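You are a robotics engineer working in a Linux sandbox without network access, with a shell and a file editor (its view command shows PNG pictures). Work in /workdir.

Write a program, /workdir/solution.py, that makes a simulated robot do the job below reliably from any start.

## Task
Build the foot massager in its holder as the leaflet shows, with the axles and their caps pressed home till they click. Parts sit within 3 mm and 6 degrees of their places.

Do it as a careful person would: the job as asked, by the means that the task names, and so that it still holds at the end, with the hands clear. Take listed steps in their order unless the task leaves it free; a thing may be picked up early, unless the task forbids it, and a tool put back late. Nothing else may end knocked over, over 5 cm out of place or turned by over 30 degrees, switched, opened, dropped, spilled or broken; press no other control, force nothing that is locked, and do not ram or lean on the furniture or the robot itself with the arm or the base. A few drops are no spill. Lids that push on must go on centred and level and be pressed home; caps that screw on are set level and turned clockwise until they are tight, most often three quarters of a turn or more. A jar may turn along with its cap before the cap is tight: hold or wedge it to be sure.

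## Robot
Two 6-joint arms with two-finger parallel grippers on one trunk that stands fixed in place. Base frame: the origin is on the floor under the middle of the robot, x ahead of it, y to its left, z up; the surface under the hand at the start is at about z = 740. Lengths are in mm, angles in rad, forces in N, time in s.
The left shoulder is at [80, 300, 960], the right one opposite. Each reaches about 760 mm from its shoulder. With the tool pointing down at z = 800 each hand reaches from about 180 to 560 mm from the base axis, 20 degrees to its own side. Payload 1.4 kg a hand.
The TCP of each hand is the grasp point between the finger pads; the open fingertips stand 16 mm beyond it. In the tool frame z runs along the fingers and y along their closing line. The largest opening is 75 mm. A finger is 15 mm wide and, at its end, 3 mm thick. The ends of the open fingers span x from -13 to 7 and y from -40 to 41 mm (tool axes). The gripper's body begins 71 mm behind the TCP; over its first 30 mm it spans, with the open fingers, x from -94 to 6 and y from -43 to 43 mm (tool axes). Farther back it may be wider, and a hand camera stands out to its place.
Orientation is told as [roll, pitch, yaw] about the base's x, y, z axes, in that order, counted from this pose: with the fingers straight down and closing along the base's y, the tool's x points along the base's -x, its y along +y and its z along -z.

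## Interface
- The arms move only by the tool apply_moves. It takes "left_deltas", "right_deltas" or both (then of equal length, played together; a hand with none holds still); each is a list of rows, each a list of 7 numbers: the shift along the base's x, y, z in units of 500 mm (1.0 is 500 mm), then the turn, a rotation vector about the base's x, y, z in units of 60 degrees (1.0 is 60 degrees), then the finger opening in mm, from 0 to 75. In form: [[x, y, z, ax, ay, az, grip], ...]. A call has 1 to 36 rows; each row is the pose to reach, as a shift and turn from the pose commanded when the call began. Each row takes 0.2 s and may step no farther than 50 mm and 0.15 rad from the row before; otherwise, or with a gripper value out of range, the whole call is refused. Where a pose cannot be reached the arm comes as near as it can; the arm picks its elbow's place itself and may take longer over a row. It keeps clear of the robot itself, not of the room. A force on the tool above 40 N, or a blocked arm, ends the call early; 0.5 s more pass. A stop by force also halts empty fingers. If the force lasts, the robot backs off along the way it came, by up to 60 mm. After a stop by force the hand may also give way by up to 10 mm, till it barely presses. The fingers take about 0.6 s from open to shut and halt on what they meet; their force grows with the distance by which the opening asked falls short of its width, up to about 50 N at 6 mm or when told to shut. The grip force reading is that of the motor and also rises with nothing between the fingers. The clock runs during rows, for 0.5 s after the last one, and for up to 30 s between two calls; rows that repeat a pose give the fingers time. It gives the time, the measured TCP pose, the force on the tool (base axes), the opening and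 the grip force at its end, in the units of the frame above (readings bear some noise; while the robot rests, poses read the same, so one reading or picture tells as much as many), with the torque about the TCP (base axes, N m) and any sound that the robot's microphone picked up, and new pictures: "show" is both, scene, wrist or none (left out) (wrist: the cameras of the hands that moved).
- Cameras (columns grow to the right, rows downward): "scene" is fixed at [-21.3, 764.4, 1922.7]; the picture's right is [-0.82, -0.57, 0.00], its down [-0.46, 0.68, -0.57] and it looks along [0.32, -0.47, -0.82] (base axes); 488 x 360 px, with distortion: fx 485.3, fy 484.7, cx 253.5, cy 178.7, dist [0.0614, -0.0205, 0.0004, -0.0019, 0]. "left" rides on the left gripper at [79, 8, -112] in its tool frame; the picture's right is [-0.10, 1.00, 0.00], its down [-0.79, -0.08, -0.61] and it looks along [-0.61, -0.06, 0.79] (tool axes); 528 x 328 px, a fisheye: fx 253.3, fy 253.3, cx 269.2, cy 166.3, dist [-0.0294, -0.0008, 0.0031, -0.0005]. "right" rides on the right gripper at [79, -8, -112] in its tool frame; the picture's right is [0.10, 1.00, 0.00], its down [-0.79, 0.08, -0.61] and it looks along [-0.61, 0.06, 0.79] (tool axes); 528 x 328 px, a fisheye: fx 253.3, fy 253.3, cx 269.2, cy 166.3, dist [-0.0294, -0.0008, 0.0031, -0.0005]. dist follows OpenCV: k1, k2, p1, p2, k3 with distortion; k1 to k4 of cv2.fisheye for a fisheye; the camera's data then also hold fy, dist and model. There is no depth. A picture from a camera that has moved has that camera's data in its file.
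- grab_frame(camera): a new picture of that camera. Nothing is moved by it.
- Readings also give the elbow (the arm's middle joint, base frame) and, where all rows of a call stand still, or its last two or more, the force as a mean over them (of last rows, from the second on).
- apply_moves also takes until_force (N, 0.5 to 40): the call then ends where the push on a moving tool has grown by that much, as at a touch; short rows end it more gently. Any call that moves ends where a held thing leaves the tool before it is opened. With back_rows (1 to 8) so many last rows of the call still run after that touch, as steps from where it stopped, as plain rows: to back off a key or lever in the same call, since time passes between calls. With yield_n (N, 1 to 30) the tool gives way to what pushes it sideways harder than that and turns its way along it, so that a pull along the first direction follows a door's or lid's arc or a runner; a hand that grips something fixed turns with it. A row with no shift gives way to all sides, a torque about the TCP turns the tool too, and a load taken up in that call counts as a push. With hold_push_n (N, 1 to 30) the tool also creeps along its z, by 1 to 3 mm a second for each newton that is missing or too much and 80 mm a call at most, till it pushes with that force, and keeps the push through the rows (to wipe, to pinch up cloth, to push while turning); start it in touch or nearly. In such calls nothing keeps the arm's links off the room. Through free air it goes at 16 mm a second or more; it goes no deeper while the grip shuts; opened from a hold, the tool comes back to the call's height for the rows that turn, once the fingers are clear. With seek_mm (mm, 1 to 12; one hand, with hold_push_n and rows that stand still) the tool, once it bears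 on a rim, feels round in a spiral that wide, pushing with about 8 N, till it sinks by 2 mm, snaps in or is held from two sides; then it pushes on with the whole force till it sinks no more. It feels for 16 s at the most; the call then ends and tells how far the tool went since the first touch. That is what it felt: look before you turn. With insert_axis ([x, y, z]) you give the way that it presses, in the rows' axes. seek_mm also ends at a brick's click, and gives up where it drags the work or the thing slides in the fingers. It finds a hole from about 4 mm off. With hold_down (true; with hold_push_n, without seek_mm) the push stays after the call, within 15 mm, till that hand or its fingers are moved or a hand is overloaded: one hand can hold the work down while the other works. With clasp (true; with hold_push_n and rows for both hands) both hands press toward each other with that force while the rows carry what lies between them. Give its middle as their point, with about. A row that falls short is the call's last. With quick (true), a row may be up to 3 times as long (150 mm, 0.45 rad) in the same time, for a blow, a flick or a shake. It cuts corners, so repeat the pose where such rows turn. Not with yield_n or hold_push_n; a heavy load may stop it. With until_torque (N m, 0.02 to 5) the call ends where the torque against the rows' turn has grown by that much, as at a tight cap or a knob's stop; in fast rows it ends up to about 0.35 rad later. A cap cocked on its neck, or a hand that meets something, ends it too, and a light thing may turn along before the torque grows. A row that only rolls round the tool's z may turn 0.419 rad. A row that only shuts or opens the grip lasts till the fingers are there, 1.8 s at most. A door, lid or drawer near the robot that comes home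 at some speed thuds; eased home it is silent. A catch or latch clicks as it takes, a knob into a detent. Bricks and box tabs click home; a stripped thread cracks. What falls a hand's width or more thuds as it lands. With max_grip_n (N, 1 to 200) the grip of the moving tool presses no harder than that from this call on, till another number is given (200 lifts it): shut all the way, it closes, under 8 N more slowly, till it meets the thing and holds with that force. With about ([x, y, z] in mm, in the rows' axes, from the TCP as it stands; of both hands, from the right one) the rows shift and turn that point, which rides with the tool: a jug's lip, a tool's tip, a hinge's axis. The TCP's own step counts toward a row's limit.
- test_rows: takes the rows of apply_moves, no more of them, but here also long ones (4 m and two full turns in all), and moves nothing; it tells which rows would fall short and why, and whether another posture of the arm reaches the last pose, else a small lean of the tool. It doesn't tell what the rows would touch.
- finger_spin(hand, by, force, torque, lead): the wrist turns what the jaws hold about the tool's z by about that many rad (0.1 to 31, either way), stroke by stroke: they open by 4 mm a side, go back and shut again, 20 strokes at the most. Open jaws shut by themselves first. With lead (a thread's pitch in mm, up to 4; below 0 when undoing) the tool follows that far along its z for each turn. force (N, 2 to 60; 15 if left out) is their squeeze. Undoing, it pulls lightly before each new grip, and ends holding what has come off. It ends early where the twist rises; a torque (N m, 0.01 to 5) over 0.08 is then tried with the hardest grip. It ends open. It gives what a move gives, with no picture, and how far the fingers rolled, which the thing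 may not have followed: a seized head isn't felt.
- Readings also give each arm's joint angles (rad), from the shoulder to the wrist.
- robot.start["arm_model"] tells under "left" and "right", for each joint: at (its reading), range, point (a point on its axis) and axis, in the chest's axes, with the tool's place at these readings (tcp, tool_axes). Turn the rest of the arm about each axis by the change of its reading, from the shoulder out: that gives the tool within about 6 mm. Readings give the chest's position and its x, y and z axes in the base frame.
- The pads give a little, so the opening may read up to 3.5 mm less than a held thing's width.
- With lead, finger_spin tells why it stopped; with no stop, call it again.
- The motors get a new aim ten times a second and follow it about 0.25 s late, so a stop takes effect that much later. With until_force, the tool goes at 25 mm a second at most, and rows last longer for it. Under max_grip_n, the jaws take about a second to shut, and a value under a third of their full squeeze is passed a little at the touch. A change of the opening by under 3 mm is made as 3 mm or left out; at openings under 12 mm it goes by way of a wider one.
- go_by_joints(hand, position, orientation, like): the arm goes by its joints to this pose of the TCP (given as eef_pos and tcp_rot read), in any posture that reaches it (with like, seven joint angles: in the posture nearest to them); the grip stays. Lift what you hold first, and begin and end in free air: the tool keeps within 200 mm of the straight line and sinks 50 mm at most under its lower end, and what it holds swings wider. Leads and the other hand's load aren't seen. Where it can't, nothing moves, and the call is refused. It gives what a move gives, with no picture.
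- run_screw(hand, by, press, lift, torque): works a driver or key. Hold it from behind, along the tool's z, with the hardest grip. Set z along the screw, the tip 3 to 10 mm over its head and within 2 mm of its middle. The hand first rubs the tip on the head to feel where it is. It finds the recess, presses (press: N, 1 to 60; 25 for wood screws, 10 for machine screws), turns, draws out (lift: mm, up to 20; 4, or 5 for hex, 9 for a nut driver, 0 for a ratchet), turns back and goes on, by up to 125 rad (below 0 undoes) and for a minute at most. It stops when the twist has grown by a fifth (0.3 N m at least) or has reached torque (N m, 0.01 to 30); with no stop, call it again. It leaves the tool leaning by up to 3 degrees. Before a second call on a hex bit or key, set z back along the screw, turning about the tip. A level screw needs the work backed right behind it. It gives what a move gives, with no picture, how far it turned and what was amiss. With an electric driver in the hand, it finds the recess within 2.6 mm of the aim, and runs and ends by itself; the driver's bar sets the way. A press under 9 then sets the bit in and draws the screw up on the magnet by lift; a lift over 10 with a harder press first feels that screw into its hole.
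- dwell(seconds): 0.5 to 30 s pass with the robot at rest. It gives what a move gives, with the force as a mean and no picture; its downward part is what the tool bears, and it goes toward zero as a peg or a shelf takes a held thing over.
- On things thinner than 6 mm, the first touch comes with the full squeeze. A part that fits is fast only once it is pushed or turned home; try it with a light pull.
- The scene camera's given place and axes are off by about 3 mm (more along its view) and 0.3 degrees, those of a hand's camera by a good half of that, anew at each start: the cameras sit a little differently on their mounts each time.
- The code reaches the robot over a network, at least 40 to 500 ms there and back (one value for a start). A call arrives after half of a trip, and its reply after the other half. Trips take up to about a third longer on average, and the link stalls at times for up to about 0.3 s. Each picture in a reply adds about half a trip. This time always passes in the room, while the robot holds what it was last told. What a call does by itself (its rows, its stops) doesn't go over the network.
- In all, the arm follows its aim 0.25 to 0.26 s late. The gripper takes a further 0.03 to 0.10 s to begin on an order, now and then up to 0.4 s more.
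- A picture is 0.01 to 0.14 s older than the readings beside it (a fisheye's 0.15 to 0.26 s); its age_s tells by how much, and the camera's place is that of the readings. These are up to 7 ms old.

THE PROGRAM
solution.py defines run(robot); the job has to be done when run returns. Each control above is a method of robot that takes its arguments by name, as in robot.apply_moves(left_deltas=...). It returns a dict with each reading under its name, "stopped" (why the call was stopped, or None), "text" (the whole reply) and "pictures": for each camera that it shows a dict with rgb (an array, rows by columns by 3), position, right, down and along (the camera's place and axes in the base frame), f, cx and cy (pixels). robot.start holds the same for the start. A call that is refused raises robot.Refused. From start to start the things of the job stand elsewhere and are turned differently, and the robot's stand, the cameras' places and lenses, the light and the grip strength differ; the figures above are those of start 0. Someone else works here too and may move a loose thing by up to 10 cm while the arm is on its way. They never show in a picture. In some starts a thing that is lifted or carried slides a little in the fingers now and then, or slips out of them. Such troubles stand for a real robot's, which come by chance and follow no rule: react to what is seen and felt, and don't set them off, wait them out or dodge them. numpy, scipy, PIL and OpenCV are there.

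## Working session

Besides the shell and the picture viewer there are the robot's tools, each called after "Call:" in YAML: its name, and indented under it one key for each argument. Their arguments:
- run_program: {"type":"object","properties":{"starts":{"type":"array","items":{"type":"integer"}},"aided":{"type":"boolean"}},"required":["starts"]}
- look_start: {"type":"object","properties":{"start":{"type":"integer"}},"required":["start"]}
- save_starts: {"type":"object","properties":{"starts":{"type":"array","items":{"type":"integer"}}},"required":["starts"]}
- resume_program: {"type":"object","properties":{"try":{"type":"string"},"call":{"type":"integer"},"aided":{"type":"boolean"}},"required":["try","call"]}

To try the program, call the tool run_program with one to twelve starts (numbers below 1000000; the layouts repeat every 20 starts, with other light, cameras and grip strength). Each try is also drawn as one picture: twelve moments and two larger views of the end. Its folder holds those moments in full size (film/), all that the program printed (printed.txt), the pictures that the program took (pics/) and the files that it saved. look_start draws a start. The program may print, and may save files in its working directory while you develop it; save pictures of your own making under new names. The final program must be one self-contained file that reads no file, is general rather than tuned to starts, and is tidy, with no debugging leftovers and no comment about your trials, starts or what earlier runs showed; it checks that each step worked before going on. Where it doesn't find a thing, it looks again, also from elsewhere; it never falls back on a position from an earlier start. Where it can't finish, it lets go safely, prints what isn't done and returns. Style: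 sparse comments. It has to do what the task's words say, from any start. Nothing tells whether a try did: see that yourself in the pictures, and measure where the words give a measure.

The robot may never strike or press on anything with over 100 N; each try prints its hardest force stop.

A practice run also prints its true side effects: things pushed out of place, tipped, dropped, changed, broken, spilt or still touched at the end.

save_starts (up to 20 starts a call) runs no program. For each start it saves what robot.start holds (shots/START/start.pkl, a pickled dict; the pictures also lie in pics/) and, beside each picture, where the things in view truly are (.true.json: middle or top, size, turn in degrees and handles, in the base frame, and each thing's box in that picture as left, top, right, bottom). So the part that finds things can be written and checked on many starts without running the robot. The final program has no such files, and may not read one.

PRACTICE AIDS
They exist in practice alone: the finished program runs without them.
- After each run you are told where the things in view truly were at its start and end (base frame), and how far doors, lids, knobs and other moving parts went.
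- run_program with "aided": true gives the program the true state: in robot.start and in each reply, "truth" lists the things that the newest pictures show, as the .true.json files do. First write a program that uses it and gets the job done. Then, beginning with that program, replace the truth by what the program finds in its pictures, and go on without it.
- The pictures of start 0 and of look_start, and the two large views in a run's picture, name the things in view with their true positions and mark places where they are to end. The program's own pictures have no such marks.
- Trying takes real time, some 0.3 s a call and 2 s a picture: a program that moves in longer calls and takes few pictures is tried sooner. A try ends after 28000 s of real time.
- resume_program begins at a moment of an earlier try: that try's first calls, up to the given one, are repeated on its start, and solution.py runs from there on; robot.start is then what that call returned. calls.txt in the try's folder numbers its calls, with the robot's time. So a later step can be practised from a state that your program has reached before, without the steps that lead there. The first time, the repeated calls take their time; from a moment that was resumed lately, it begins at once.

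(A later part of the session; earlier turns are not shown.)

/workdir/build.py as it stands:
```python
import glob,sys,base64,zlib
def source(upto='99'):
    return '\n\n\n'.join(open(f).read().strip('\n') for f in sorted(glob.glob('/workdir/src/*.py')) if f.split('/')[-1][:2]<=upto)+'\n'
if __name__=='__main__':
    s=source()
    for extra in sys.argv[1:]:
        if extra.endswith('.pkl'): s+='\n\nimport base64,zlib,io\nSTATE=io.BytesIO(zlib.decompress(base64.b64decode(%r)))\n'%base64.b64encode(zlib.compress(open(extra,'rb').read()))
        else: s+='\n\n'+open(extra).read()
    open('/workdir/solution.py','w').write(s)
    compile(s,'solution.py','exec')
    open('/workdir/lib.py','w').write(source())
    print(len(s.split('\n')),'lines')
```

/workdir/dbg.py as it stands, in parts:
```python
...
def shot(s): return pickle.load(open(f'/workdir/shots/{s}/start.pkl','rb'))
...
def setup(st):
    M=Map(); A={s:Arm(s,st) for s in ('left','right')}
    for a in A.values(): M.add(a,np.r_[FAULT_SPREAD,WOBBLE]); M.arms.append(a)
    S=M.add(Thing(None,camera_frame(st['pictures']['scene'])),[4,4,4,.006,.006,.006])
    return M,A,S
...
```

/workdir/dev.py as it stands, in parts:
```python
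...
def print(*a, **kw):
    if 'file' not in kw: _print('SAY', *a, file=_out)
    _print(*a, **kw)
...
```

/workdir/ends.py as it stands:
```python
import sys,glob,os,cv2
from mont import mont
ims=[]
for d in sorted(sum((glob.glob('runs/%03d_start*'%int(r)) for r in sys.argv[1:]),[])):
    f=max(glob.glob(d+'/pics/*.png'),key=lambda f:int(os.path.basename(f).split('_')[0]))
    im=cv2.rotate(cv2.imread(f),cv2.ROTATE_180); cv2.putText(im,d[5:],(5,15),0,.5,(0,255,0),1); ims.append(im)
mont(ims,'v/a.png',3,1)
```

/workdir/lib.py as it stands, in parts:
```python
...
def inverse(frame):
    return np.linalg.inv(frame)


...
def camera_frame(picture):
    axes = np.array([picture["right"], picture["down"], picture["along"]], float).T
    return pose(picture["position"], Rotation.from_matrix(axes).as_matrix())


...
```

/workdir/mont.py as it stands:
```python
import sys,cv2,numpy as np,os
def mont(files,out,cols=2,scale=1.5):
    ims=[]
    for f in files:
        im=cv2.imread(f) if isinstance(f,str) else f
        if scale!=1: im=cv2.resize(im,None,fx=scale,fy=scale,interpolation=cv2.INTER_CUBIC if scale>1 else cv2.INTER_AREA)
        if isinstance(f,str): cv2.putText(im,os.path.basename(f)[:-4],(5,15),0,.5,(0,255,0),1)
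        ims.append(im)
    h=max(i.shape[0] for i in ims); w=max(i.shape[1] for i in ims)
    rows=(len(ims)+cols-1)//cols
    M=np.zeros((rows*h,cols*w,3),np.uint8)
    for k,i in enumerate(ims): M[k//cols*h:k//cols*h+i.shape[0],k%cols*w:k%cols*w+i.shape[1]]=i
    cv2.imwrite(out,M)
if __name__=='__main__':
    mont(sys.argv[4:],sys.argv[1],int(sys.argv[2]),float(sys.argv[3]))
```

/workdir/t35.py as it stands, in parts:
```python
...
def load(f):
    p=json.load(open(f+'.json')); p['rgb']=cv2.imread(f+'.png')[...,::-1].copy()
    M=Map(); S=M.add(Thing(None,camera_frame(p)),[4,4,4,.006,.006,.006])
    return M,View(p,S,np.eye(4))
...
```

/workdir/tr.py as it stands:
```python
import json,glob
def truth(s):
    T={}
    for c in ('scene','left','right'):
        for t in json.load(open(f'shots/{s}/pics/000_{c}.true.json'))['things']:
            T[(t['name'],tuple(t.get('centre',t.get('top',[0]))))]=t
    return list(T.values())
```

View /workdir/v/a.png

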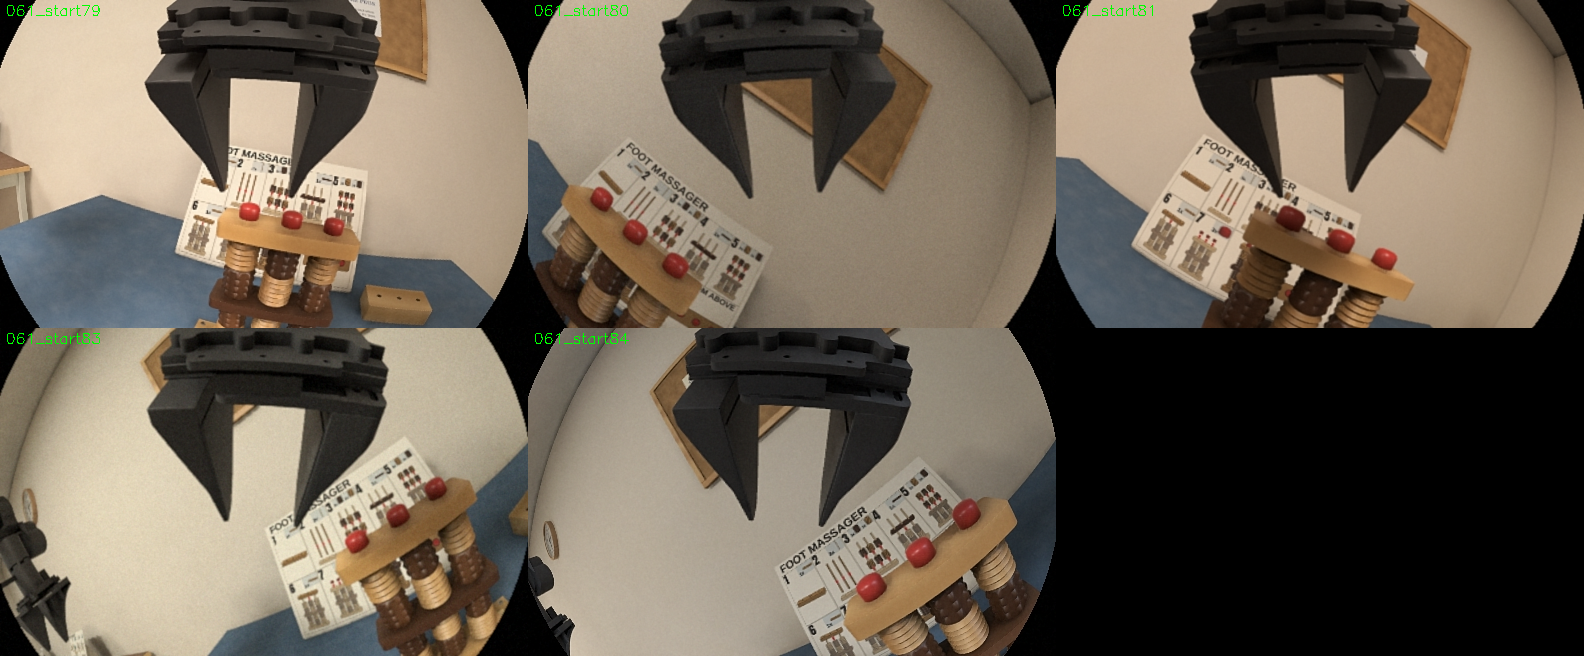

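Call:
run_program:
  starts: [85,88,89,90,91,92,95,102,106,107]

```text
start 85: the program ran to its end; ended at 1197 s after 715 calls; force stops 0; side effects: none; picture: runs/062_start85/film.png
truly, at the start (base frame, mm): ribbed roller middle [505.0, 246.0, 761.0], turned -95.0 degrees; knobbed roller middle [225.0, 209.0, 761.0], turned 155.0 degrees; ribbed roller middle [425.0, 374.0, 761.0], turned 173.0 degrees; knobbed roller middle [299.0, -186.0, 761.0], turned -77.0 degrees; ribbed roller middle [315.0, 562.0, 761.0], turned 1.0 degrees; knobbed roller middle [354.0, 338.0, 761.0], turned -60.0 degrees; middle rail middle [249.0, 77.0, 747.0], turned 84.0 degrees; knobbed roller middle [369.0, -118.0, 761.0], turned -25.0 degrees; ribbed roller middle [508.0, 123.0, 761.0], turned -29.0 degrees; knobbed roller middle [595.0, -212.0, 761.0], turned -95.0 degrees; ribbed roller middle [533.0, 14.0, 761.0], turned -166.0 degrees; knobbed roller middle [500.0, 532.0, 761.0], turned -125.0 degrees; ribbed roller middle [407.0, 453.0, 761.0], turned -113.0 degrees; end board middle [214.0, 465.0, 749.0], turned 146.0 degrees; wooden axle middle [497.0, -74.0, 860.0], turned -86.0 degrees; wooden axle middle [501.0, -122.0, 860.0], turned -86.0 degrees
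truly, at the end (base frame, mm): ribbed roller middle [380.0, 195.0, 785.0], turned -115.0 degrees; knobbed roller middle [380.0, 150.0, 925.0], turned -171.0 degrees; ribbed roller middle [381.0, 196.0, 925.0], turned 166.0 degrees; knobbed roller middle [380.0, 149.0, 785.0], turned -88.0 degrees; ribbed roller middle [380.0, 149.0, 827.0], turned -53.0 degrees; knobbed roller middle [380.0, 103.0, 883.0], turned 165.0 degrees; middle rail middle [380.0, 149.0, 855.0], turned 90.0 degrees; knobbed roller middle [380.0, 196.0, 827.0], turned -48.0 degrees; ribbed roller middle [380.0, 103.0, 785.0], turned -6.0 degrees; knobbed roller middle [381.0, 196.0, 883.0], turned -94.0 degrees; ribbed roller middle [380.0, 103.0, 925.0], turned -164.0 degrees; knobbed roller middle [380.0, 103.0, 827.0], turned 153.0 degrees; ribbed roller middle [380.0, 150.0, 883.0], turned 119.0 degrees; end board middle [380.0, 149.0, 955.0], turned -90.0 degrees; axle cap middle [380.0, 103.0, 973.0], turned -126.0 degrees; axle cap middle [380.0, 149.0, 973.0], turned 103.0 degrees
Trying again: the ribbed roller is not where it was.
The massager is built.

start 88: the program ran to its end; ended at 1153 s after 690 calls; force stops 0; side effects: none; picture: runs/062_start88/film.png
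truly, at the start (base frame, mm): ribbed roller middle [350.0, 219.0, 761.0], turned -137.0 degrees; knobbed roller middle [396.0, 308.0, 761.0], turned 39.0 degrees; ribbed roller middle [272.0, 236.0, 761.0], turned -60.0 degrees; knobbed roller middle [331.0, -114.0, 761.0], turned 156.0 degrees; ribbed roller middle [291.0, 361.0, 761.0], turned 134.0 degrees; knobbed roller middle [531.0, 364.0, 761.0], turned 106.0 degrees; middle rail middle [294.0, 30.0, 747.0], turned 31.0 degrees; knobbed roller middle [241.0, -169.0, 761.0], turned -81.0 degrees; ribbed roller middle [540.0, 14.0, 761.0], turned 39.0 degrees; knobbed roller middle [592.0, 130.0, 761.0], turned 179.0 degrees; ribbed roller middle [317.0, -183.0, 761.0], turned -161.0 degrees; knobbed roller middle [206.0, 210.0, 761.0], turned 21.0 degrees; ribbed roller middle [536.0, 221.0, 761.0], turned -72.0 degrees; end board middle [370.0, 533.0, 749.0], turned 10.0 degrees; wooden axle middle [664.0, -112.0, 860.0], turned -123.0 degrees; wooden axle middle [638.0, -152.0, 860.0], turned -123.0 degrees
truly, at the end (base frame, mm): ribbed roller middle [429.0, 146.0, 925.0], turned -136.0 degrees; knobbed roller middle [429.0, 55.0, 827.0], turned -84.0 degrees; ribbed roller middle [430.0, 54.0, 925.0], turned -72.0 degrees; knobbed roller middle [430.0, 146.0, 827.0], turned 155.0 degrees; ribbed roller middle [430.0, 100.0, 883.0], turned -7.0 degrees; knobbed roller middle [429.0, 100.0, 785.0], turned 67.0 degrees; middle rail middle [430.0, 100.0, 855.0], turned -90.0 degrees; knobbed roller middle [430.0, 54.0, 883.0], turned -12.0 degrees; ribbed roller middle [430.0, 54.0, 785.0], turned 87.0 degrees; knobbed roller middle [430.0, 146.0, 883.0], turned -174.0 degrees; ribbed roller middle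 [429.0, 100.0, 827.0], turned -109.0 degrees; knobbed roller middle [430.0, 100.0, 925.0], turned 85.0 degrees; ribbed roller middle [430.0, 146.0, 785.0], turned -122.0 degrees; end board middle [429.0, 100.0, 955.0], turned -90.0 degrees; axle cap middle [429.0, 54.0, 973.0], turned -90.0 degrees; axle cap middle [430.0, 100.0, 973.0], turned -111.0 degrees
The massager is built.

start 89: the program ran to its end; ended at 1688 s after 809 calls; force stops 0; side effects: none; picture: runs/062_start89/film.png
truly, at the start (base frame, mm): ribbed roller middle [576.0, 70.0, 761.0], turned 156.0 degrees; knobbed roller middle [385.0, -196.0, 761.0], turned 107.0 degrees; ribbed roller middle [469.0, 203.0, 761.0], turned -106.0 degrees; knobbed roller middle [191.0, -286.0, 761.0], turned -57.0 degrees; ribbed roller middle [225.0, 279.0, 761.0], turned 95.0 degrees; knobbed roller middle [520.0, 277.0, 761.0], turned -59.0 degrees; middle rail middle [284.0, 53.0, 747.0], turned 117.0 degrees; knobbed roller middle [252.0, -205.0, 761.0], turned -124.0 degrees; ribbed roller middle [367.0, 295.0, 761.0], turned 84.0 degrees; knobbed roller middle [505.0, -13.0, 761.0], turned 155.0 degrees; ribbed roller middle [575.0, -9.0, 761.0], turned 178.0 degrees; knobbed roller middle [332.0, 390.0, 761.0], turned 100.0 degrees; ribbed roller middle [548.0, 160.0, 761.0], turned 173.0 degrees; end board middle [288.0, 184.0, 749.0], turned 176.0 degrees; wooden axle middle [568.0, -116.0, 860.0], turned -112.0 degrees; wooden axle middle [550.0, -160.0, 860.0], turned -112.0 degrees
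truly, at the end (base frame, mm): ribbed roller middle [429.0, -45.0, 785.0], turned 149.0 degrees; knobbed roller middle [429.0, -46.0, 827.0], turned 93.0 degrees; ribbed roller middle [430.0, 0.0, 827.0], turned 151.0 degrees; knobbed roller middle [429.0, 1.0, 925.0], turned -42.0 degrees; ribbed roller middle [429.0, -46.0, 925.0], turned 14.0 degrees; knobbed roller middle [429.0, 46.0, 883.0], turned -84.0 degrees; middle rail middle [429.0, 0.0, 855.0], turned 90.0 degrees; knobbed roller middle [430.0, 46.0, 827.0], turned -87.0 degrees; ribbed roller middle [429.0, 1.0, 883.0], turned -29.0 degrees; knobbed roller middle [429.0, 1.0, 785.0], turned -138.0 degrees; ribbed roller middle [430.0, 47.0, 925.0], turned -179.0 degrees; knobbed roller middle [429.0, -46.0, 883.0], turned 100.0 degrees; ribbed roller middle [430.0, 46.0, 785.0], turned 147.0 degrees; end board middle [429.0, 0.0, 955.0], turned 90.0 degrees; axle cap middle [429.0, 0.0, 973.0], turned -155.0 degrees; axle cap middle [429.0, -46.0, 973.0], turned -87.0 degrees
Trying again: the end board is not where it was.
The massager is built.

start 90: the program ran to its end; ended at 1319 s after 754 calls; force stops 0; side effects: none; picture: runs/062_start90/film.png
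truly, at the start (base frame, mm): ribbed roller middle [454.0, 170.0, 761.0], turned 142.0 degrees; knobbed roller middle [297.0, -142.0, 761.0], turned -135.0 degrees; ribbed roller middle [581.0, -113.0, 761.0], turned 43.0 degrees; knobbed roller middle [687.0, -321.0, 761.0], turned -73.0 degrees; ribbed roller middle [548.0, 1.0, 761.0], turned 176.0 degrees; knobbed roller middle [391.0, 240.0, 761.0], turned 147.0 degrees; middle rail middle [386.0, -388.0, 747.0], turned 84.0 degrees; knobbed roller middle [309.0, -452.0, 761.0], turned -141.0 degrees; ribbed roller middle [611.0, 146.0, 761.0], turned -29.0 degrees; knobbed roller middle [303.0, -556.0, 761.0], turned -84.0 degrees; ribbed roller middle [477.0, -408.0, 761.0], turned -31.0 degrees; knobbed roller middle [533.0, 84.0, 761.0], turned 52.0 degrees; ribbed roller middle [466.0, 22.0, 761.0], turned -71.0 degrees; end board middle [325.0, 77.0, 749.0], turned -112.0 degrees; wooden axle middle [575.0, -348.0, 860.0], turned -86.0 degrees; wooden axle middle [579.0, -396.0, 860.0], turned -86.0 degrees
truly, at the end (base frame, mm): ribbed roller middle [479.0, -150.0, 827.0], turned 135.0 degrees; knobbed roller middle [479.0, -104.0, 827.0], turned -122.0 degrees; ribbed roller middle [479.0, -104.0, 785.0], turned 104.0 degrees; knobbed roller middle [479.0, -196.0, 883.0], turned -8.0 degrees; ribbed roller middle [479.0, -197.0, 925.0], turned -143.0 degrees; knobbed roller middle [479.0, -104.0, 883.0], turned 158.0 degrees; middle rail middle [479.0, -149.0, 855.0], turned -90.0 degrees; knobbed roller middle [479.0, -150.0, 925.0], turned 20.0 degrees; ribbed roller middle [480.0, -104.0, 925.0], turned -36.0 degrees; knobbed roller middle [479.0, -150.0, 785.0], turned 104.0 degrees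; ribbed roller middle [479.0, -150.0, 883.0], turned 70.0 degrees; knobbed roller middle [479.0, -196.0, 827.0], turned 90.0 degrees; ribbed roller middle [479.0, -196.0, 785.0], turned -63.0 degrees; end board middle [478.0, -151.0, 955.0], turned -90.0 degrees; axle cap middle [479.0, -104.0, 973.0], turned 56.0 degrees; axle cap middle [479.0, -150.0, 973.0], turned 18.0 degrees
Trying again: the right arm was stopped (stopped in row 8 (right hand): the held thing left the tool; the commanded pose is now the measured one).
The massager is built.

start 91: the program ran to its end; ended at 1446 s after 808 calls; force stops 0; side effects: none; picture: runs/062_start91/film.png
truly, at the start (base frame, mm): ribbed roller middle [613.0, 142.0, 761.0], turned 48.0 degrees; knobbed roller middle [630.0, 0.0, 761.0], turned 164.0 degrees; ribbed roller middle [280.0, 204.0, 761.0], turned -93.0 degrees; knobbed roller middle [471.0, -12.0, 761.0], turned 176.0 degrees; ribbed roller middle [451.0, 319.0, 761.0], turned -169.0 degrees; knobbed roller middle [384.0, 257.0, 761.0], turned -180.0 degrees; middle rail middle [334.0, -48.0, 747.0], turned -42.0 degrees; knobbed roller middle [715.0, -137.0, 761.0], turned -83.0 degrees; ribbed roller middle [622.0, 501.0, 761.0], turned 34.0 degrees; knobbed roller middle [352.0, 190.0, 761.0], turned 166.0 degrees; ribbed roller middle [364.0, -160.0, 761.0], turned 7.0 degrees; knobbed roller middle [525.0, 472.0, 761.0], turned 159.0 degrees; ribbed roller middle [270.0, 344.0, 761.0], turned 176.0 degrees; end board middle [333.0, 416.0, 749.0], turned -89.0 degrees; wooden axle middle [577.0, -91.0, 860.0], turned -98.0 degrees; wooden axle middle [571.0, -139.0, 860.0], turned -98.0 degrees
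truly, at the end (base frame, mm): ribbed roller middle [480.0, 103.0, 785.0], turned -15.0 degrees; knobbed roller middle [480.0, 103.0, 883.0], turned 87.0 degrees; ribbed roller middle [479.0, 195.0, 925.0], turned -33.0 degrees; knobbed roller middle [479.0, 196.0, 827.0], turned 89.0 degrees; ribbed roller middle [480.0, 150.0, 827.0], turned -164.0 degrees; knobbed roller middle [480.0, 104.0, 827.0], turned 178.0 degrees; middle rail middle [479.0, 149.0, 855.0], turned -89.0 degrees; knobbed roller middle [479.0, 150.0, 925.0], turned -58.0 degrees; ribbed roller middle [479.0, 149.0, 883.0], turned -55.0 degrees; knobbed roller middle [479.0, 195.0, 883.0], turned 80.0 degrees; ribbed roller middle [479.0, 196.0, 785.0], turned 43.0 degrees; knobbed roller middle [480.0, 149.0, 785.0], turned 109.0 degrees; ribbed roller middle [480.0, 104.0, 925.0], turned 166.0 degrees; end board middle [479.0, 149.0, 955.0], turned 91.0 degrees; axle cap middle [480.0, 104.0, 973.0], turned -27.0 degrees; axle cap middle [480.0, 150.0, 973.0], turned 134.0 degrees
The massager is built.

start 92: the program ran to its end; ended at 1498 s after 887 calls; force stops 0; side effects: none; picture: runs/062_start92/film.png
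truly, at the start (base frame, mm): ribbed roller middle [518.0, 217.0, 761.0], turned -133.0 degrees; knobbed roller middle [471.0, 87.0, 761.0], turned -106.0 degrees; ribbed roller middle [403.0, 186.0, 761.0], turned 121.0 degrees; knobbed roller middle [474.0, -313.0, 761.0], turned -75.0 degrees; ribbed roller middle [571.0, 361.0, 761.0], turned -118.0 degrees; knobbed roller middle [645.0, -4.0, 761.0], turned -146.0 degrees; middle rail middle [405.0, -90.0, 747.0], turned -87.0 degrees; knobbed roller middle [434.0, -482.0, 761.0], turned -77.0 degrees; ribbed roller middle [333.0, -162.0, 761.0], turned 63.0 degrees; knobbed roller middle [630.0, -116.0, 761.0], turned 157.0 degrees; ribbed roller middle [437.0, -241.0, 761.0], turned -95.0 degrees; knobbed roller middle [553.0, 90.0, 761.0], turned -9.0 degrees; ribbed roller middle [490.0, 297.0, 761.0], turned 159.0 degrees; end board middle [321.0, 89.0, 749.0], turned 91.0 degrees; wooden axle middle [652.0, -348.0, 860.0], turned -107.0 degrees; wooden axle middle [638.0, -394.0, 860.0], turned -107.0 degrees
truly, at the end (base frame, mm): ribbed roller middle [530.0, -147.0, 925.0], turned -132.0 degrees; knobbed roller middle [530.0, -100.0, 785.0], turned -97.0 degrees; ribbed roller middle [530.0, -146.0, 785.0], turned 85.0 degrees; knobbed roller middle [530.0, -54.0, 883.0], turned -56.0 degrees; ribbed roller middle [530.0, -55.0, 925.0], turned -140.0 degrees; knobbed roller middle [531.0, -100.0, 925.0], turned -162.0 degrees; middle rail middle [530.0, -101.0, 855.0], turned -91.0 degrees; knobbed roller middle [529.0, -146.0, 827.0], turned -27.0 degrees; ribbed roller middle [530.0, -101.0, 883.0], turned 34.0 degrees; knobbed roller middle [530.0, -146.0, 883.0], turned 150.0 degrees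; ribbed roller middle [530.0, -101.0, 827.0], turned -21.0 degrees; knobbed roller middle [530.0, -54.0, 827.0], turned -67.0 degrees; ribbed roller middle [530.0, -54.0, 785.0], turned 118.0 degrees; end board middle [530.0, -100.0, 955.0], turned 90.0 degrees; axle cap middle [530.0, -100.0, 973.0], turned 77.0 degrees; axle cap middle [530.0, -146.0, 973.0], turned -5.0 degrees
Trying again: the ribbed roller is not where it was.
Trying again: the axles lean too far for the rail.
The massager is built.

start 95: the program ran to its end; ended at 1347 s after 764 calls; force stops 0; side effects: none; picture: runs/062_start95/film.png
truly, at the start (base frame, mm): ribbed roller middle [368.0, 305.0, 761.0], turned 114.0 degrees; knobbed roller middle [314.0, -112.0, 761.0], turned -102.0 degrees; ribbed roller middle [326.0, 424.0, 761.0], turned -69.0 degrees; knobbed roller middle [191.0, -149.0, 761.0], turned -124.0 degrees; ribbed roller middle [421.0, 224.0, 761.0], turned -63.0 degrees; knobbed roller middle [525.0, 178.0, 761.0], turned 79.0 degrees; middle rail middle [221.0, 118.0, 747.0], turned -115.0 degrees; knobbed roller middle [406.0, -314.0, 761.0], turned -138.0 degrees; ribbed roller middle [467.0, 111.0, 761.0], turned 11.0 degrees; knobbed roller middle [379.0, -222.0, 761.0], turned 127.0 degrees; ribbed roller middle [250.0, -388.0, 761.0], turned 96.0 degrees; knobbed roller middle [352.0, 224.0, 761.0], turned 106.0 degrees; ribbed roller middle [455.0, 337.0, 761.0], turned -102.0 degrees; end board middle [220.0, 310.0, 749.0], turned -142.0 degrees; wooden axle middle [535.0, -134.0, 860.0], turned -76.0 degrees; wooden axle middle [547.0, -180.0, 860.0], turned -76.0 degrees
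truly, at the end (base frame, mm): ribbed roller middle [379.0, 50.0, 827.0], turned -18.0 degrees; knobbed roller middle [380.0, 96.0, 827.0], turned -79.0 degrees; ribbed roller middle [379.0, 50.0, 883.0], turned -94.0 degrees; knobbed roller middle [380.0, 51.0, 925.0], turned 64.0 degrees; ribbed roller middle [380.0, 4.0, 785.0], turned -164.0 degrees; knobbed roller middle [380.0, 50.0, 785.0], turned 76.0 degrees; middle rail middle [379.0, 50.0, 855.0], turned -90.0 degrees; knobbed roller middle [380.0, 4.0, 883.0], turned -119.0 degrees; ribbed roller middle [379.0, 4.0, 925.0], turned 16.0 degrees; knobbed roller middle [380.0, 4.0, 827.0], turned 105.0 degrees; ribbed roller middle [379.0, 96.0, 925.0], turned -107.0 degrees; knobbed roller middle [379.0, 96.0, 883.0], turned 113.0 degrees; ribbed roller middle [380.0, 96.0, 785.0], turned -115.0 degrees; end board middle [379.0, 51.0, 955.0], turned 90.0 degrees; axle cap middle [380.0, 4.0, 973.0], turned 41.0 degrees; axle cap middle [380.0, 96.0, 973.0], turned -116.0 degrees
Trying again: the knobbed roller is not where it was.
Trying again: the ribbed roller is not where it was.
Trying again: the left arm was stopped (out of reach).
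Trying again: the left arm was stopped (out of reach).
Trying again: the left arm was stopped (out of reach).
Trying again: the left arm was stopped (out of reach).
Trying again: the left arm was stopped (out of reach).
The massager is built.

start 102: the program ran to its end; ended at 1302 s after 761 calls; force stops 0; side effects: none; picture: runs/062_start102/film.png
truly, at the start (base frame, mm): ribbed roller middle [277.0, 190.0, 761.0], turned 111.0 degrees; knobbed roller middle [214.0, -158.0, 761.0], turned -95.0 degrees; ribbed roller middle [509.0, -26.0, 761.0], turned -156.0 degrees; knobbed roller middle [317.0, -273.0, 761.0], turned -161.0 degrees; ribbed roller middle [323.0, 265.0, 761.0], turned -100.0 degrees; knobbed roller middle [291.0, -122.0, 761.0], turned -23.0 degrees; middle rail middle [242.0, -3.0, 747.0], turned -91.0 degrees; knobbed roller middle [393.0, -406.0, 761.0], turned -62.0 degrees; ribbed roller middle [498.0, 39.0, 761.0], turned -167.0 degrees; knobbed roller middle [480.0, -89.0, 761.0], turned -10.0 degrees; ribbed roller middle [278.0, -350.0, 761.0], turned -133.0 degrees; knobbed roller middle [353.0, 404.0, 761.0], turned 93.0 degrees; ribbed roller middle [355.0, 207.0, 761.0], turned -2.0 degrees; end board middle [230.0, 378.0, 749.0], turned -90.0 degrees; wooden axle middle [462.0, -192.0, 860.0], turned -85.0 degrees; wooden axle middle [466.0, -240.0, 860.0], turned -85.0 degrees
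truly, at the end (base frame, mm): ribbed roller middle [379.0, 96.0, 785.0], turned 108.0 degrees; knobbed roller middle [379.0, 50.0, 925.0], turned -8.0 degrees; ribbed roller middle [379.0, 49.0, 883.0], turned -125.0 degrees; knobbed roller middle [379.0, 4.0, 883.0], turned -162.0 degrees; ribbed roller middle [380.0, 96.0, 925.0], turned -111.0 degrees; knobbed roller middle [379.0, 49.0, 785.0], turned -10.0 degrees; middle rail middle [379.0, 49.0, 855.0], turned -90.0 degrees; knobbed roller middle [379.0, 3.0, 827.0], turned -19.0 degrees; ribbed roller middle [379.0, 4.0, 785.0], turned -131.0 degrees; knobbed roller middle [379.0, 95.0, 883.0], turned 20.0 degrees; ribbed roller middle [379.0, 3.0, 925.0], turned -137.0 degrees; knobbed roller middle [379.0, 96.0, 827.0], turned 80.0 degrees; ribbed roller middle [379.0, 49.0, 827.0], turned 17.0 degrees; end board middle [379.0, 49.0, 955.0], turned 90.0 degrees; axle cap middle [379.0, 4.0, 973.0], turned -39.0 degrees; axle cap middle [379.0, 96.0, 973.0], turned -63.0 degrees
The massager is built.

start 106: the program ran to its end; ended at 1816 s after 971 calls; force stops 0; side effects: none; picture: runs/062_start106/film.png
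truly, at the start (base frame, mm): ribbed roller middle [379.0, -276.0, 761.0], turned -6.0 degrees; knobbed roller middle [475.0, -420.0, 761.0], turned -63.0 degrees; ribbed roller middle [296.0, -217.0, 761.0], turned 63.0 degrees; knobbed roller middle [374.0, -352.0, 761.0], turned -18.0 degrees; ribbed roller middle [515.0, 194.0, 761.0], turned -74.0 degrees; knobbed roller middle [347.0, -132.0, 761.0], turned 124.0 degrees; middle rail middle [627.0, -288.0, 747.0], turned 63.0 degrees; knobbed roller middle [344.0, -593.0, 761.0], turned 109.0 degrees; ribbed roller middle [562.0, 80.0, 761.0], turned -149.0 degrees; knobbed roller middle [576.0, -460.0, 761.0], turned 172.0 degrees; ribbed roller middle [444.0, -617.0, 761.0], turned -33.0 degrees; knobbed roller middle [516.0, -90.0, 761.0], turned 18.0 degrees; ribbed roller middle [610.0, -20.0, 761.0], turned -19.0 degrees; end board middle [401.0, 53.0, 749.0], turned -142.0 degrees; wooden axle middle [529.0, -526.0, 860.0], turned -88.0 degrees; wooden axle middle [531.0, -574.0, 860.0], turned -88.0 degrees
truly, at the end (base frame, mm): ribbed roller middle [479.0, -250.0, 883.0], turned 98.0 degrees; knobbed roller middle [480.0, -250.0, 785.0], turned -30.0 degrees; ribbed roller middle [479.0, -204.0, 925.0], turned 38.0 degrees; knobbed roller middle [479.0, -205.0, 883.0], turned -16.0 degrees; ribbed roller middle [480.0, -297.0, 925.0], turned -53.0 degrees; knobbed roller middle [480.0, -297.0, 827.0], turned -134.0 degrees; middle rail middle [479.0, -251.0, 855.0], turned 90.0 degrees; knobbed roller middle [479.0, -204.0, 827.0], turned 161.0 degrees; ribbed roller middle [480.0, -250.0, 827.0], turned -138.0 degrees; knobbed roller middle [480.0, -297.0, 883.0], turned -65.0 degrees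; ribbed roller middle [480.0, -204.0, 785.0], turned 18.0 degrees; knobbed roller middle [479.0, -250.0, 925.0], turned -44.0 degrees; ribbed roller middle [480.0, -296.0, 785.0], turned 32.0 degrees; end board middle [480.0, -251.0, 955.0], turned -89.0 degrees; axle cap middle [480.0, -250.0, 973.0], turned 138.0 degrees; axle cap middle [480.0, -296.0, 973.0], turned -22.0 degrees
Trying again: the right arm was stopped (stopped in row 1 (right hand): the held thing left the tool; the commanded pose is now the measured one).
Trying again: the cap at 201 mm over hole 1 does not go on.
Trying again: the cap at 201 mm over hole 1 does not go on.
The massager is built.

start 107: the program ran to its end; ended at 2264 s after 1066 calls; force stops 0; side effects: none; picture: runs/062_start107/film.png
truly, at the start (base frame, mm): ribbed roller middle [658.0, -38.0, 761.0], turned 82.0 degrees; knobbed roller middle [487.0, -350.0, 761.0], turned -149.0 degrees; ribbed roller middle [551.0, 233.0, 761.0], turned 113.0 degrees; knobbed roller middle [478.0, -82.0, 761.0], turned -146.0 degrees; ribbed roller middle [433.0, 255.0, 761.0], turned -77.0 degrees; knobbed roller middle [639.0, 197.0, 761.0], turned 135.0 degrees; middle rail middle [386.0, 34.0, 747.0], turned -133.0 degrees; knobbed roller middle [422.0, -240.0, 761.0], turned -81.0 degrees; ribbed roller middle [369.0, 199.0, 761.0], turned 94.0 degrees; knobbed roller middle [400.0, -116.0, 761.0], turned -20.0 degrees; ribbed roller middle [630.0, 117.0, 761.0], turned -99.0 degrees; knobbed roller middle [555.0, 301.0, 761.0], turned -137.0 degrees; ribbed roller middle [415.0, 407.0, 761.0], turned 159.0 degrees; end board middle [598.0, 427.0, 749.0], turned 153.0 degrees; wooden axle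 middle [623.0, -203.0, 860.0], turned -84.0 degrees; wooden axle middle [628.0, -250.0, 860.0], turned -84.0 degrees
truly, at the end (base frame, mm): ribbed roller middle [530.0, 4.0, 925.0], turned 112.0 degrees; knobbed roller middle [530.0, 4.0, 827.0], turned -53.0 degrees; ribbed roller middle [530.0, 50.0, 883.0], turned 29.0 degrees; knobbed roller middle [530.0, 51.0, 925.0], turned -143.0 degrees; ribbed roller middle [530.0, 96.0, 785.0], turned 171.0 degrees; knobbed roller middle [530.0, 50.0, 785.0], turned 78.0 degrees; middle rail middle [530.0, 50.0, 855.0], turned 89.0 degrees; knobbed roller middle [530.0, 4.0, 883.0], turned 17.0 degrees; ribbed roller middle [530.0, 4.0, 785.0], turned 89.0 degrees; knobbed roller middle [530.0, 96.0, 827.0], turned -21.0 degrees; ribbed roller middle [530.0, 97.0, 925.0], turned -94.0 degrees; knobbed roller middle [530.0, 96.0, 883.0], turned -136.0 degrees; ribbed roller middle [530.0, 51.0, 827.0], turned 18.0 degrees; end board middle [530.0, 50.0, 955.0], turned 90.0 degrees; axle cap middle [530.0, 50.0, 973.0], turned 23.0 degrees; axle cap middle [530.0, 96.0, 973.0], turned -121.0 degrees
Trying again: the middle rail is not where it was.
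Trying again: the middle rail is not where it was.
Trying again: the middle rail is not where it was.
Trying again: the middle rail is not where it was.
Trying again: the middle rail is not where it was.
Trying again: the middle rail at 84 mm over hole 2 does not go on.
Trying again: the left arm was held back.
The massager is built.
```

```bash
cd /workdir && cmp solution.py final_060.py && cmp solution.py runs/062_start107/solution.py && echo same && python3 ends.py 62
```

```text
same
```

View /workdir/v/a.png

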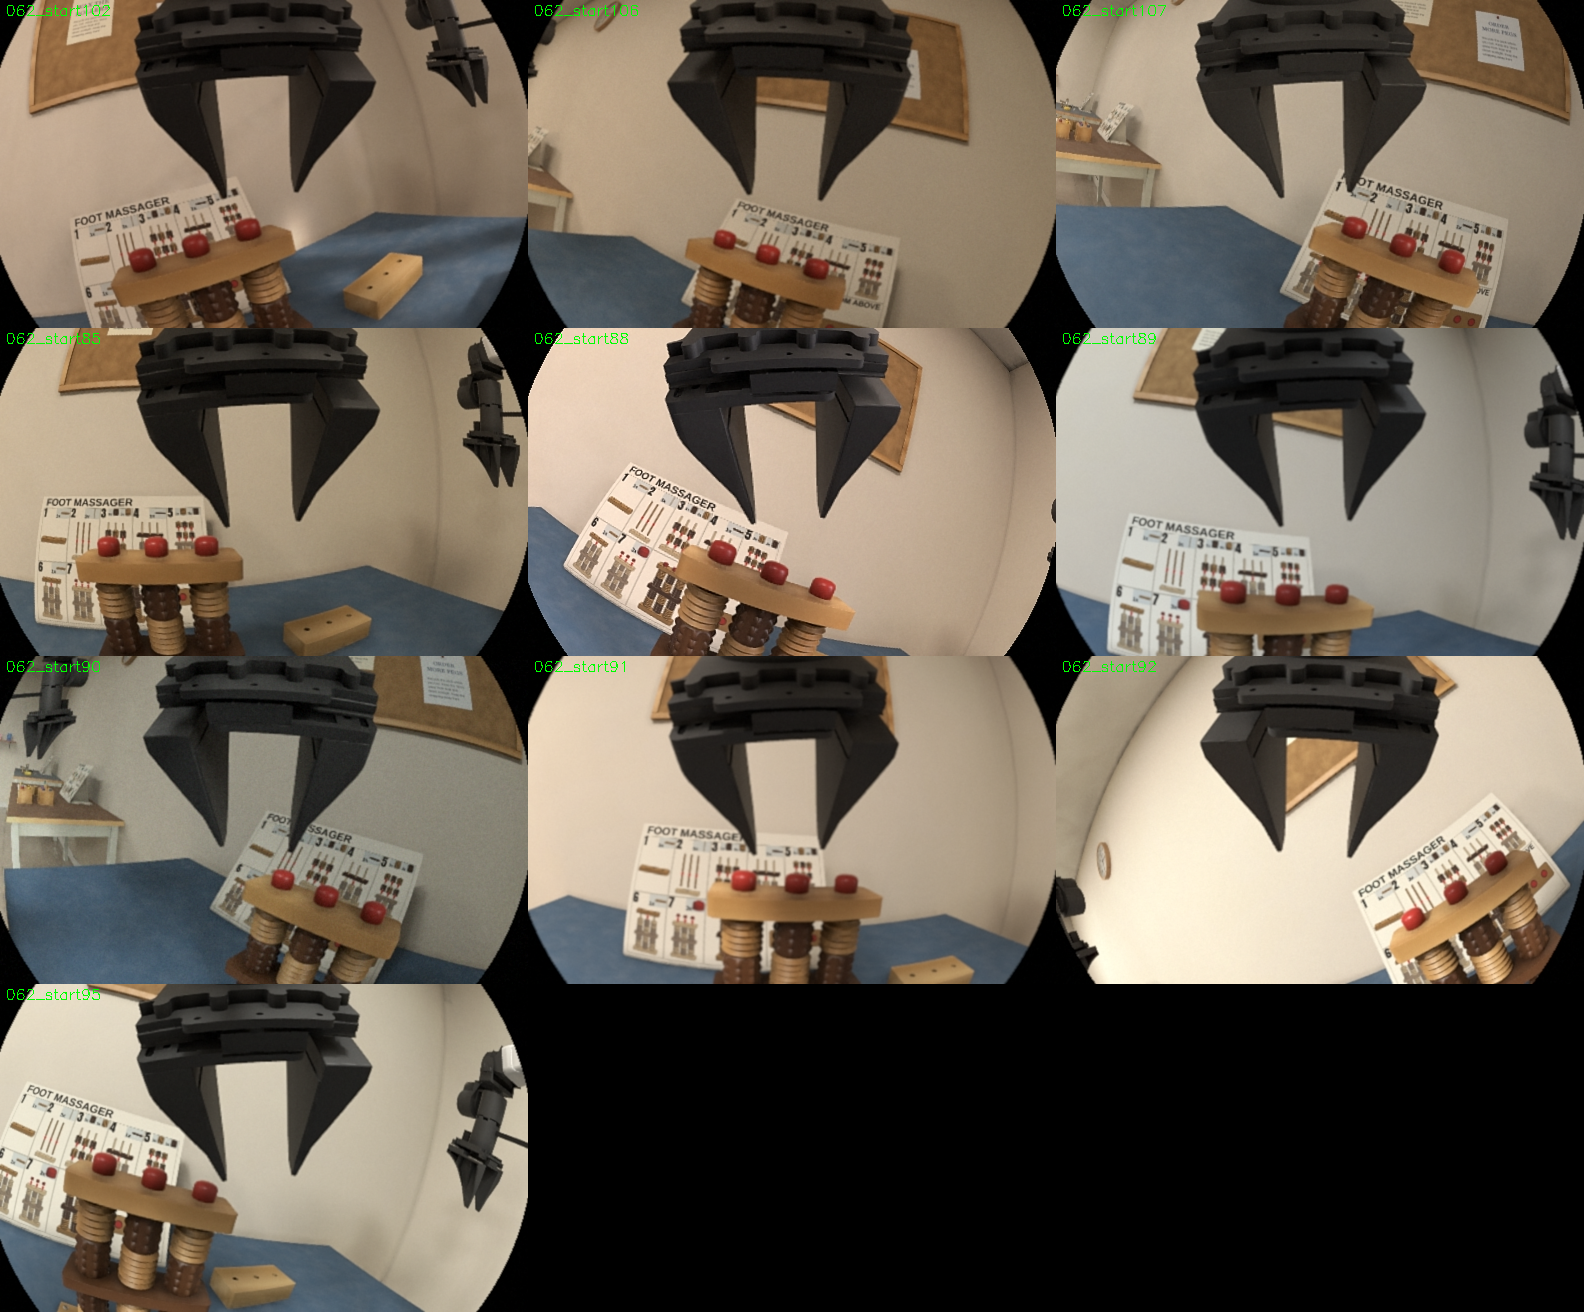

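```bash
cd /workdir && python3 - <<'EOF'
import glob,os,json
d='runs/062_start107'
calls=[l.split() for l in open(d+'/calls.txt') if 'grab_frame' in l]
pics=sorted([f for f in glob.glob(d+'/pics/*.png') if '/000_' not in f],key=lambda f:int(os.path.basename(f).split('_')[0]))
print(' '.join('%s:%s'%(c[0],os.path.basename(f)[:-4].replace('_scene','S').replace('_left','l').replace('_right','r')) for c,f in zip(calls[-len(pics):],pics) if 380<int(c[0])<680))
EOF
```

```text
383:430r 391:438r 393:440r 398:446r 404:452l 406:454r 411:459r 413:462r 416:465r 421:470r 423:472r 427:476r 442:492l 444:494r 446:496r 452:503r 454:505r 457:508r 464:515r 466:517r 471:522r 475:526r 477:528r 480:532r 489:541l 491:543r 497:550r 499:552r 503:556r 510:563l 512:565r 520:574l 522:576r 524:578r 529:583r 534:588r 535:589l 538:592r 539:593l 544:599r 545:600l 547:602r 548:603l 551:606r 552:607l 556:611r 557:612l 559:614r 560:615l 563:618r 564:619l 569:624r 570:625l 573:628r 574:629l 576:631r 577:632l 580:635r 581:636l 587:643r 588:644l 593:649r 594:650l 602:658l 604:660l 612:668l 614:670l 617:673l 633:690l 635:692l 638:695l 647:704r 648:706l 651:709r 652:710l 662:720r 663:721l 670:728r 671:729l 677:735r 678:736l
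```

```bash
cd /workdir && python3 - <<'EOF'
import glob,os,collections
from mont import mont
d='runs/062_start107'
n=lambda f:int(os.path.basename(f).split('_')[0])
pics=sorted(glob.glob(d+'/pics/*.png'),key=n)
print(len(pics),collections.Counter(f.split('_')[-1] for f in pics),sum('grab_frame' in l for l in open(d+'/calls.txt')))
mont([f for f in pics if 430<=n(f)<=583][:30],'v/a.png',5,0.55)
EOF
```

```text
322 Counter({'right.png': 155, 'left.png': 144, 'scene.png': 23}) 319
```

View /workdir/v/a.png

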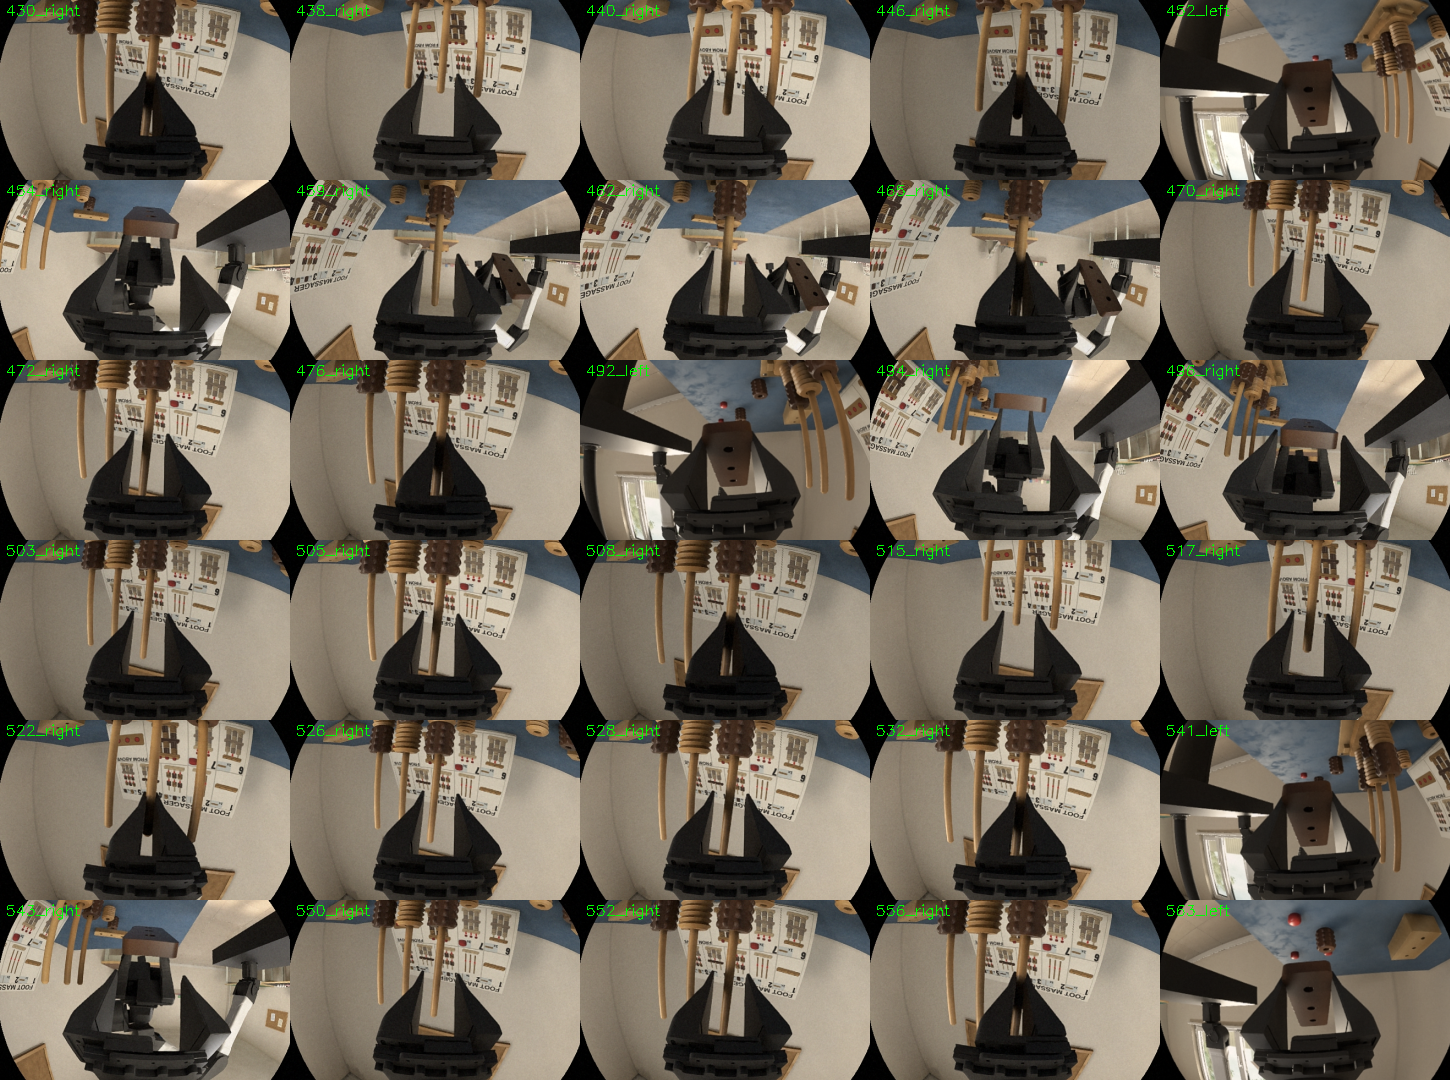

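```bash
cd /workdir && python3 - <<'EOF'
import glob,os,json
from dbg import *
d='runs/062_start95'
n=lambda f:int(os.path.basename(f).split('_')[0])
pics=sorted([f for f in glob.glob(d+'/pics/*.png') if n(f)],key=n)
M,A,S=setup(shot(15)); out=[]
for f in pics:
    c=f.split('_')[-1][:-4]
    if c=='scene': out.append('S'); continue
    r=camera_frame(json.load(open(f[:-3]+'json')))@inverse(A[c].camera)
    if r[0,3]<262 and r[2,3]<860: out.append('\n%d%s %s z%s y%s'%(n(f),c[0],r[:3,3].round(),r[:3,2].round(2),r[:3,1].round(2)))
print(' '.join(out))
EOF
grep -l "out of reach" runs/0[3-6]*/printed.txt | while read f; do echo $f $(grep -c "out of reach" $f); done; grep -h "out of reach, appr" runs/0[3-5]*/log.txt | sed 's/.*(row [0-9]*: //' | cut -c1-70 | sort | uniq -c | sort -rn | head -12
```

```text
S S S S S S S S S S S S S S 
389l [239. 178. 803.] z[-0.27 -0.59 -0.76] y[ 0.93 -0.36 -0.06] 
391l [239. 178. 769.] z[-0.28 -0.59 -0.76] y[ 0.93 -0.37 -0.05] 
395l [244. 179. 759.] z[-0.26 -0.59 -0.77] y[ 0.93 -0.36 -0.04] S S S S 
514r [ 249. -392.  821.] z[-0.07 -0.65 -0.76] y[ 0.99 -0.12  0.01] 
516r [ 250. -391.  782.] z[-0.05 -0.65 -0.76] y[ 1.   -0.09  0.  ] 
520r [ 252. -387.  770.] z[-0.04 -0.64 -0.77] y[ 1.   -0.08  0.02] S 
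542l [ 192. -152.  829.] z[-0.49 -0.15 -0.86] y[-0.32  0.95  0.02] S 
549l [ 193. -153.  824.] z[-0.49 -0.14 -0.86] y[-0.34  0.94  0.04] S 
556l [ 193. -149.  821.] z[-0.5  -0.14 -0.86] y[-0.32  0.95  0.04] S 
563l [ 192. -151.  824.] z[-0.49 -0.13 -0.86] y[-0.33  0.94  0.04] S S 
575l [ 192. -150.  822.] z[-0.34 -0.09 -0.94] y[-0.33  0.94  0.03] 
577l [ 186. -153.  782.] z[-0.34 -0.09 -0.94] y[-0.34  0.94  0.03] 
581l [ 187. -157.  772.] z[-0.34 -0.11 -0.94] y[-0.34  0.94  0.01] S S 
636l [239. 332. 798.] z[-0.4  -0.3  -0.87] y[-0.67  0.74  0.05] 
638l [241. 331. 765.] z[-0.39 -0.3  -0.87] y[-0.67  0.74  0.04] 
642l [243. 332. 757.] z[-0.39 -0.3  -0.87] y[-0.67  0.74  0.05] S S S 
734l [250. -71. 795.] z[ 0.08 -0.71 -0.7 ] y[ 0.98  0.17 -0.06] 
736l [252. -74. 770.] z[ 0.09 -0.71 -0.7 ] y[ 0.98  0.17 -0.05] 
740l [252. -79. 766.] z[ 0.09 -0.73 -0.68] y[ 0.98  0.18 -0.06] S
runs/048_start15/printed.txt 1
runs/049_start14/printed.txt 3
runs/059_start82/printed.txt 1
runs/062_start95/printed.txt 5
      2 the arm would meet the robot's body; short by 10.0 mm and 0.017 rad)"]
      1 the arm would meet the robot's body; short by 6.0 mm and 0.0 rad)"]
      1 the arm would meet the robot's body; short by 3.0 mm and 0.017 rad)"]
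      1 the arm would meet the robot's body; short by 12.0 mm and 0.0 rad)"]
      1 the arm is stretched; short by 8.0 mm and 0.087 rad)']
```

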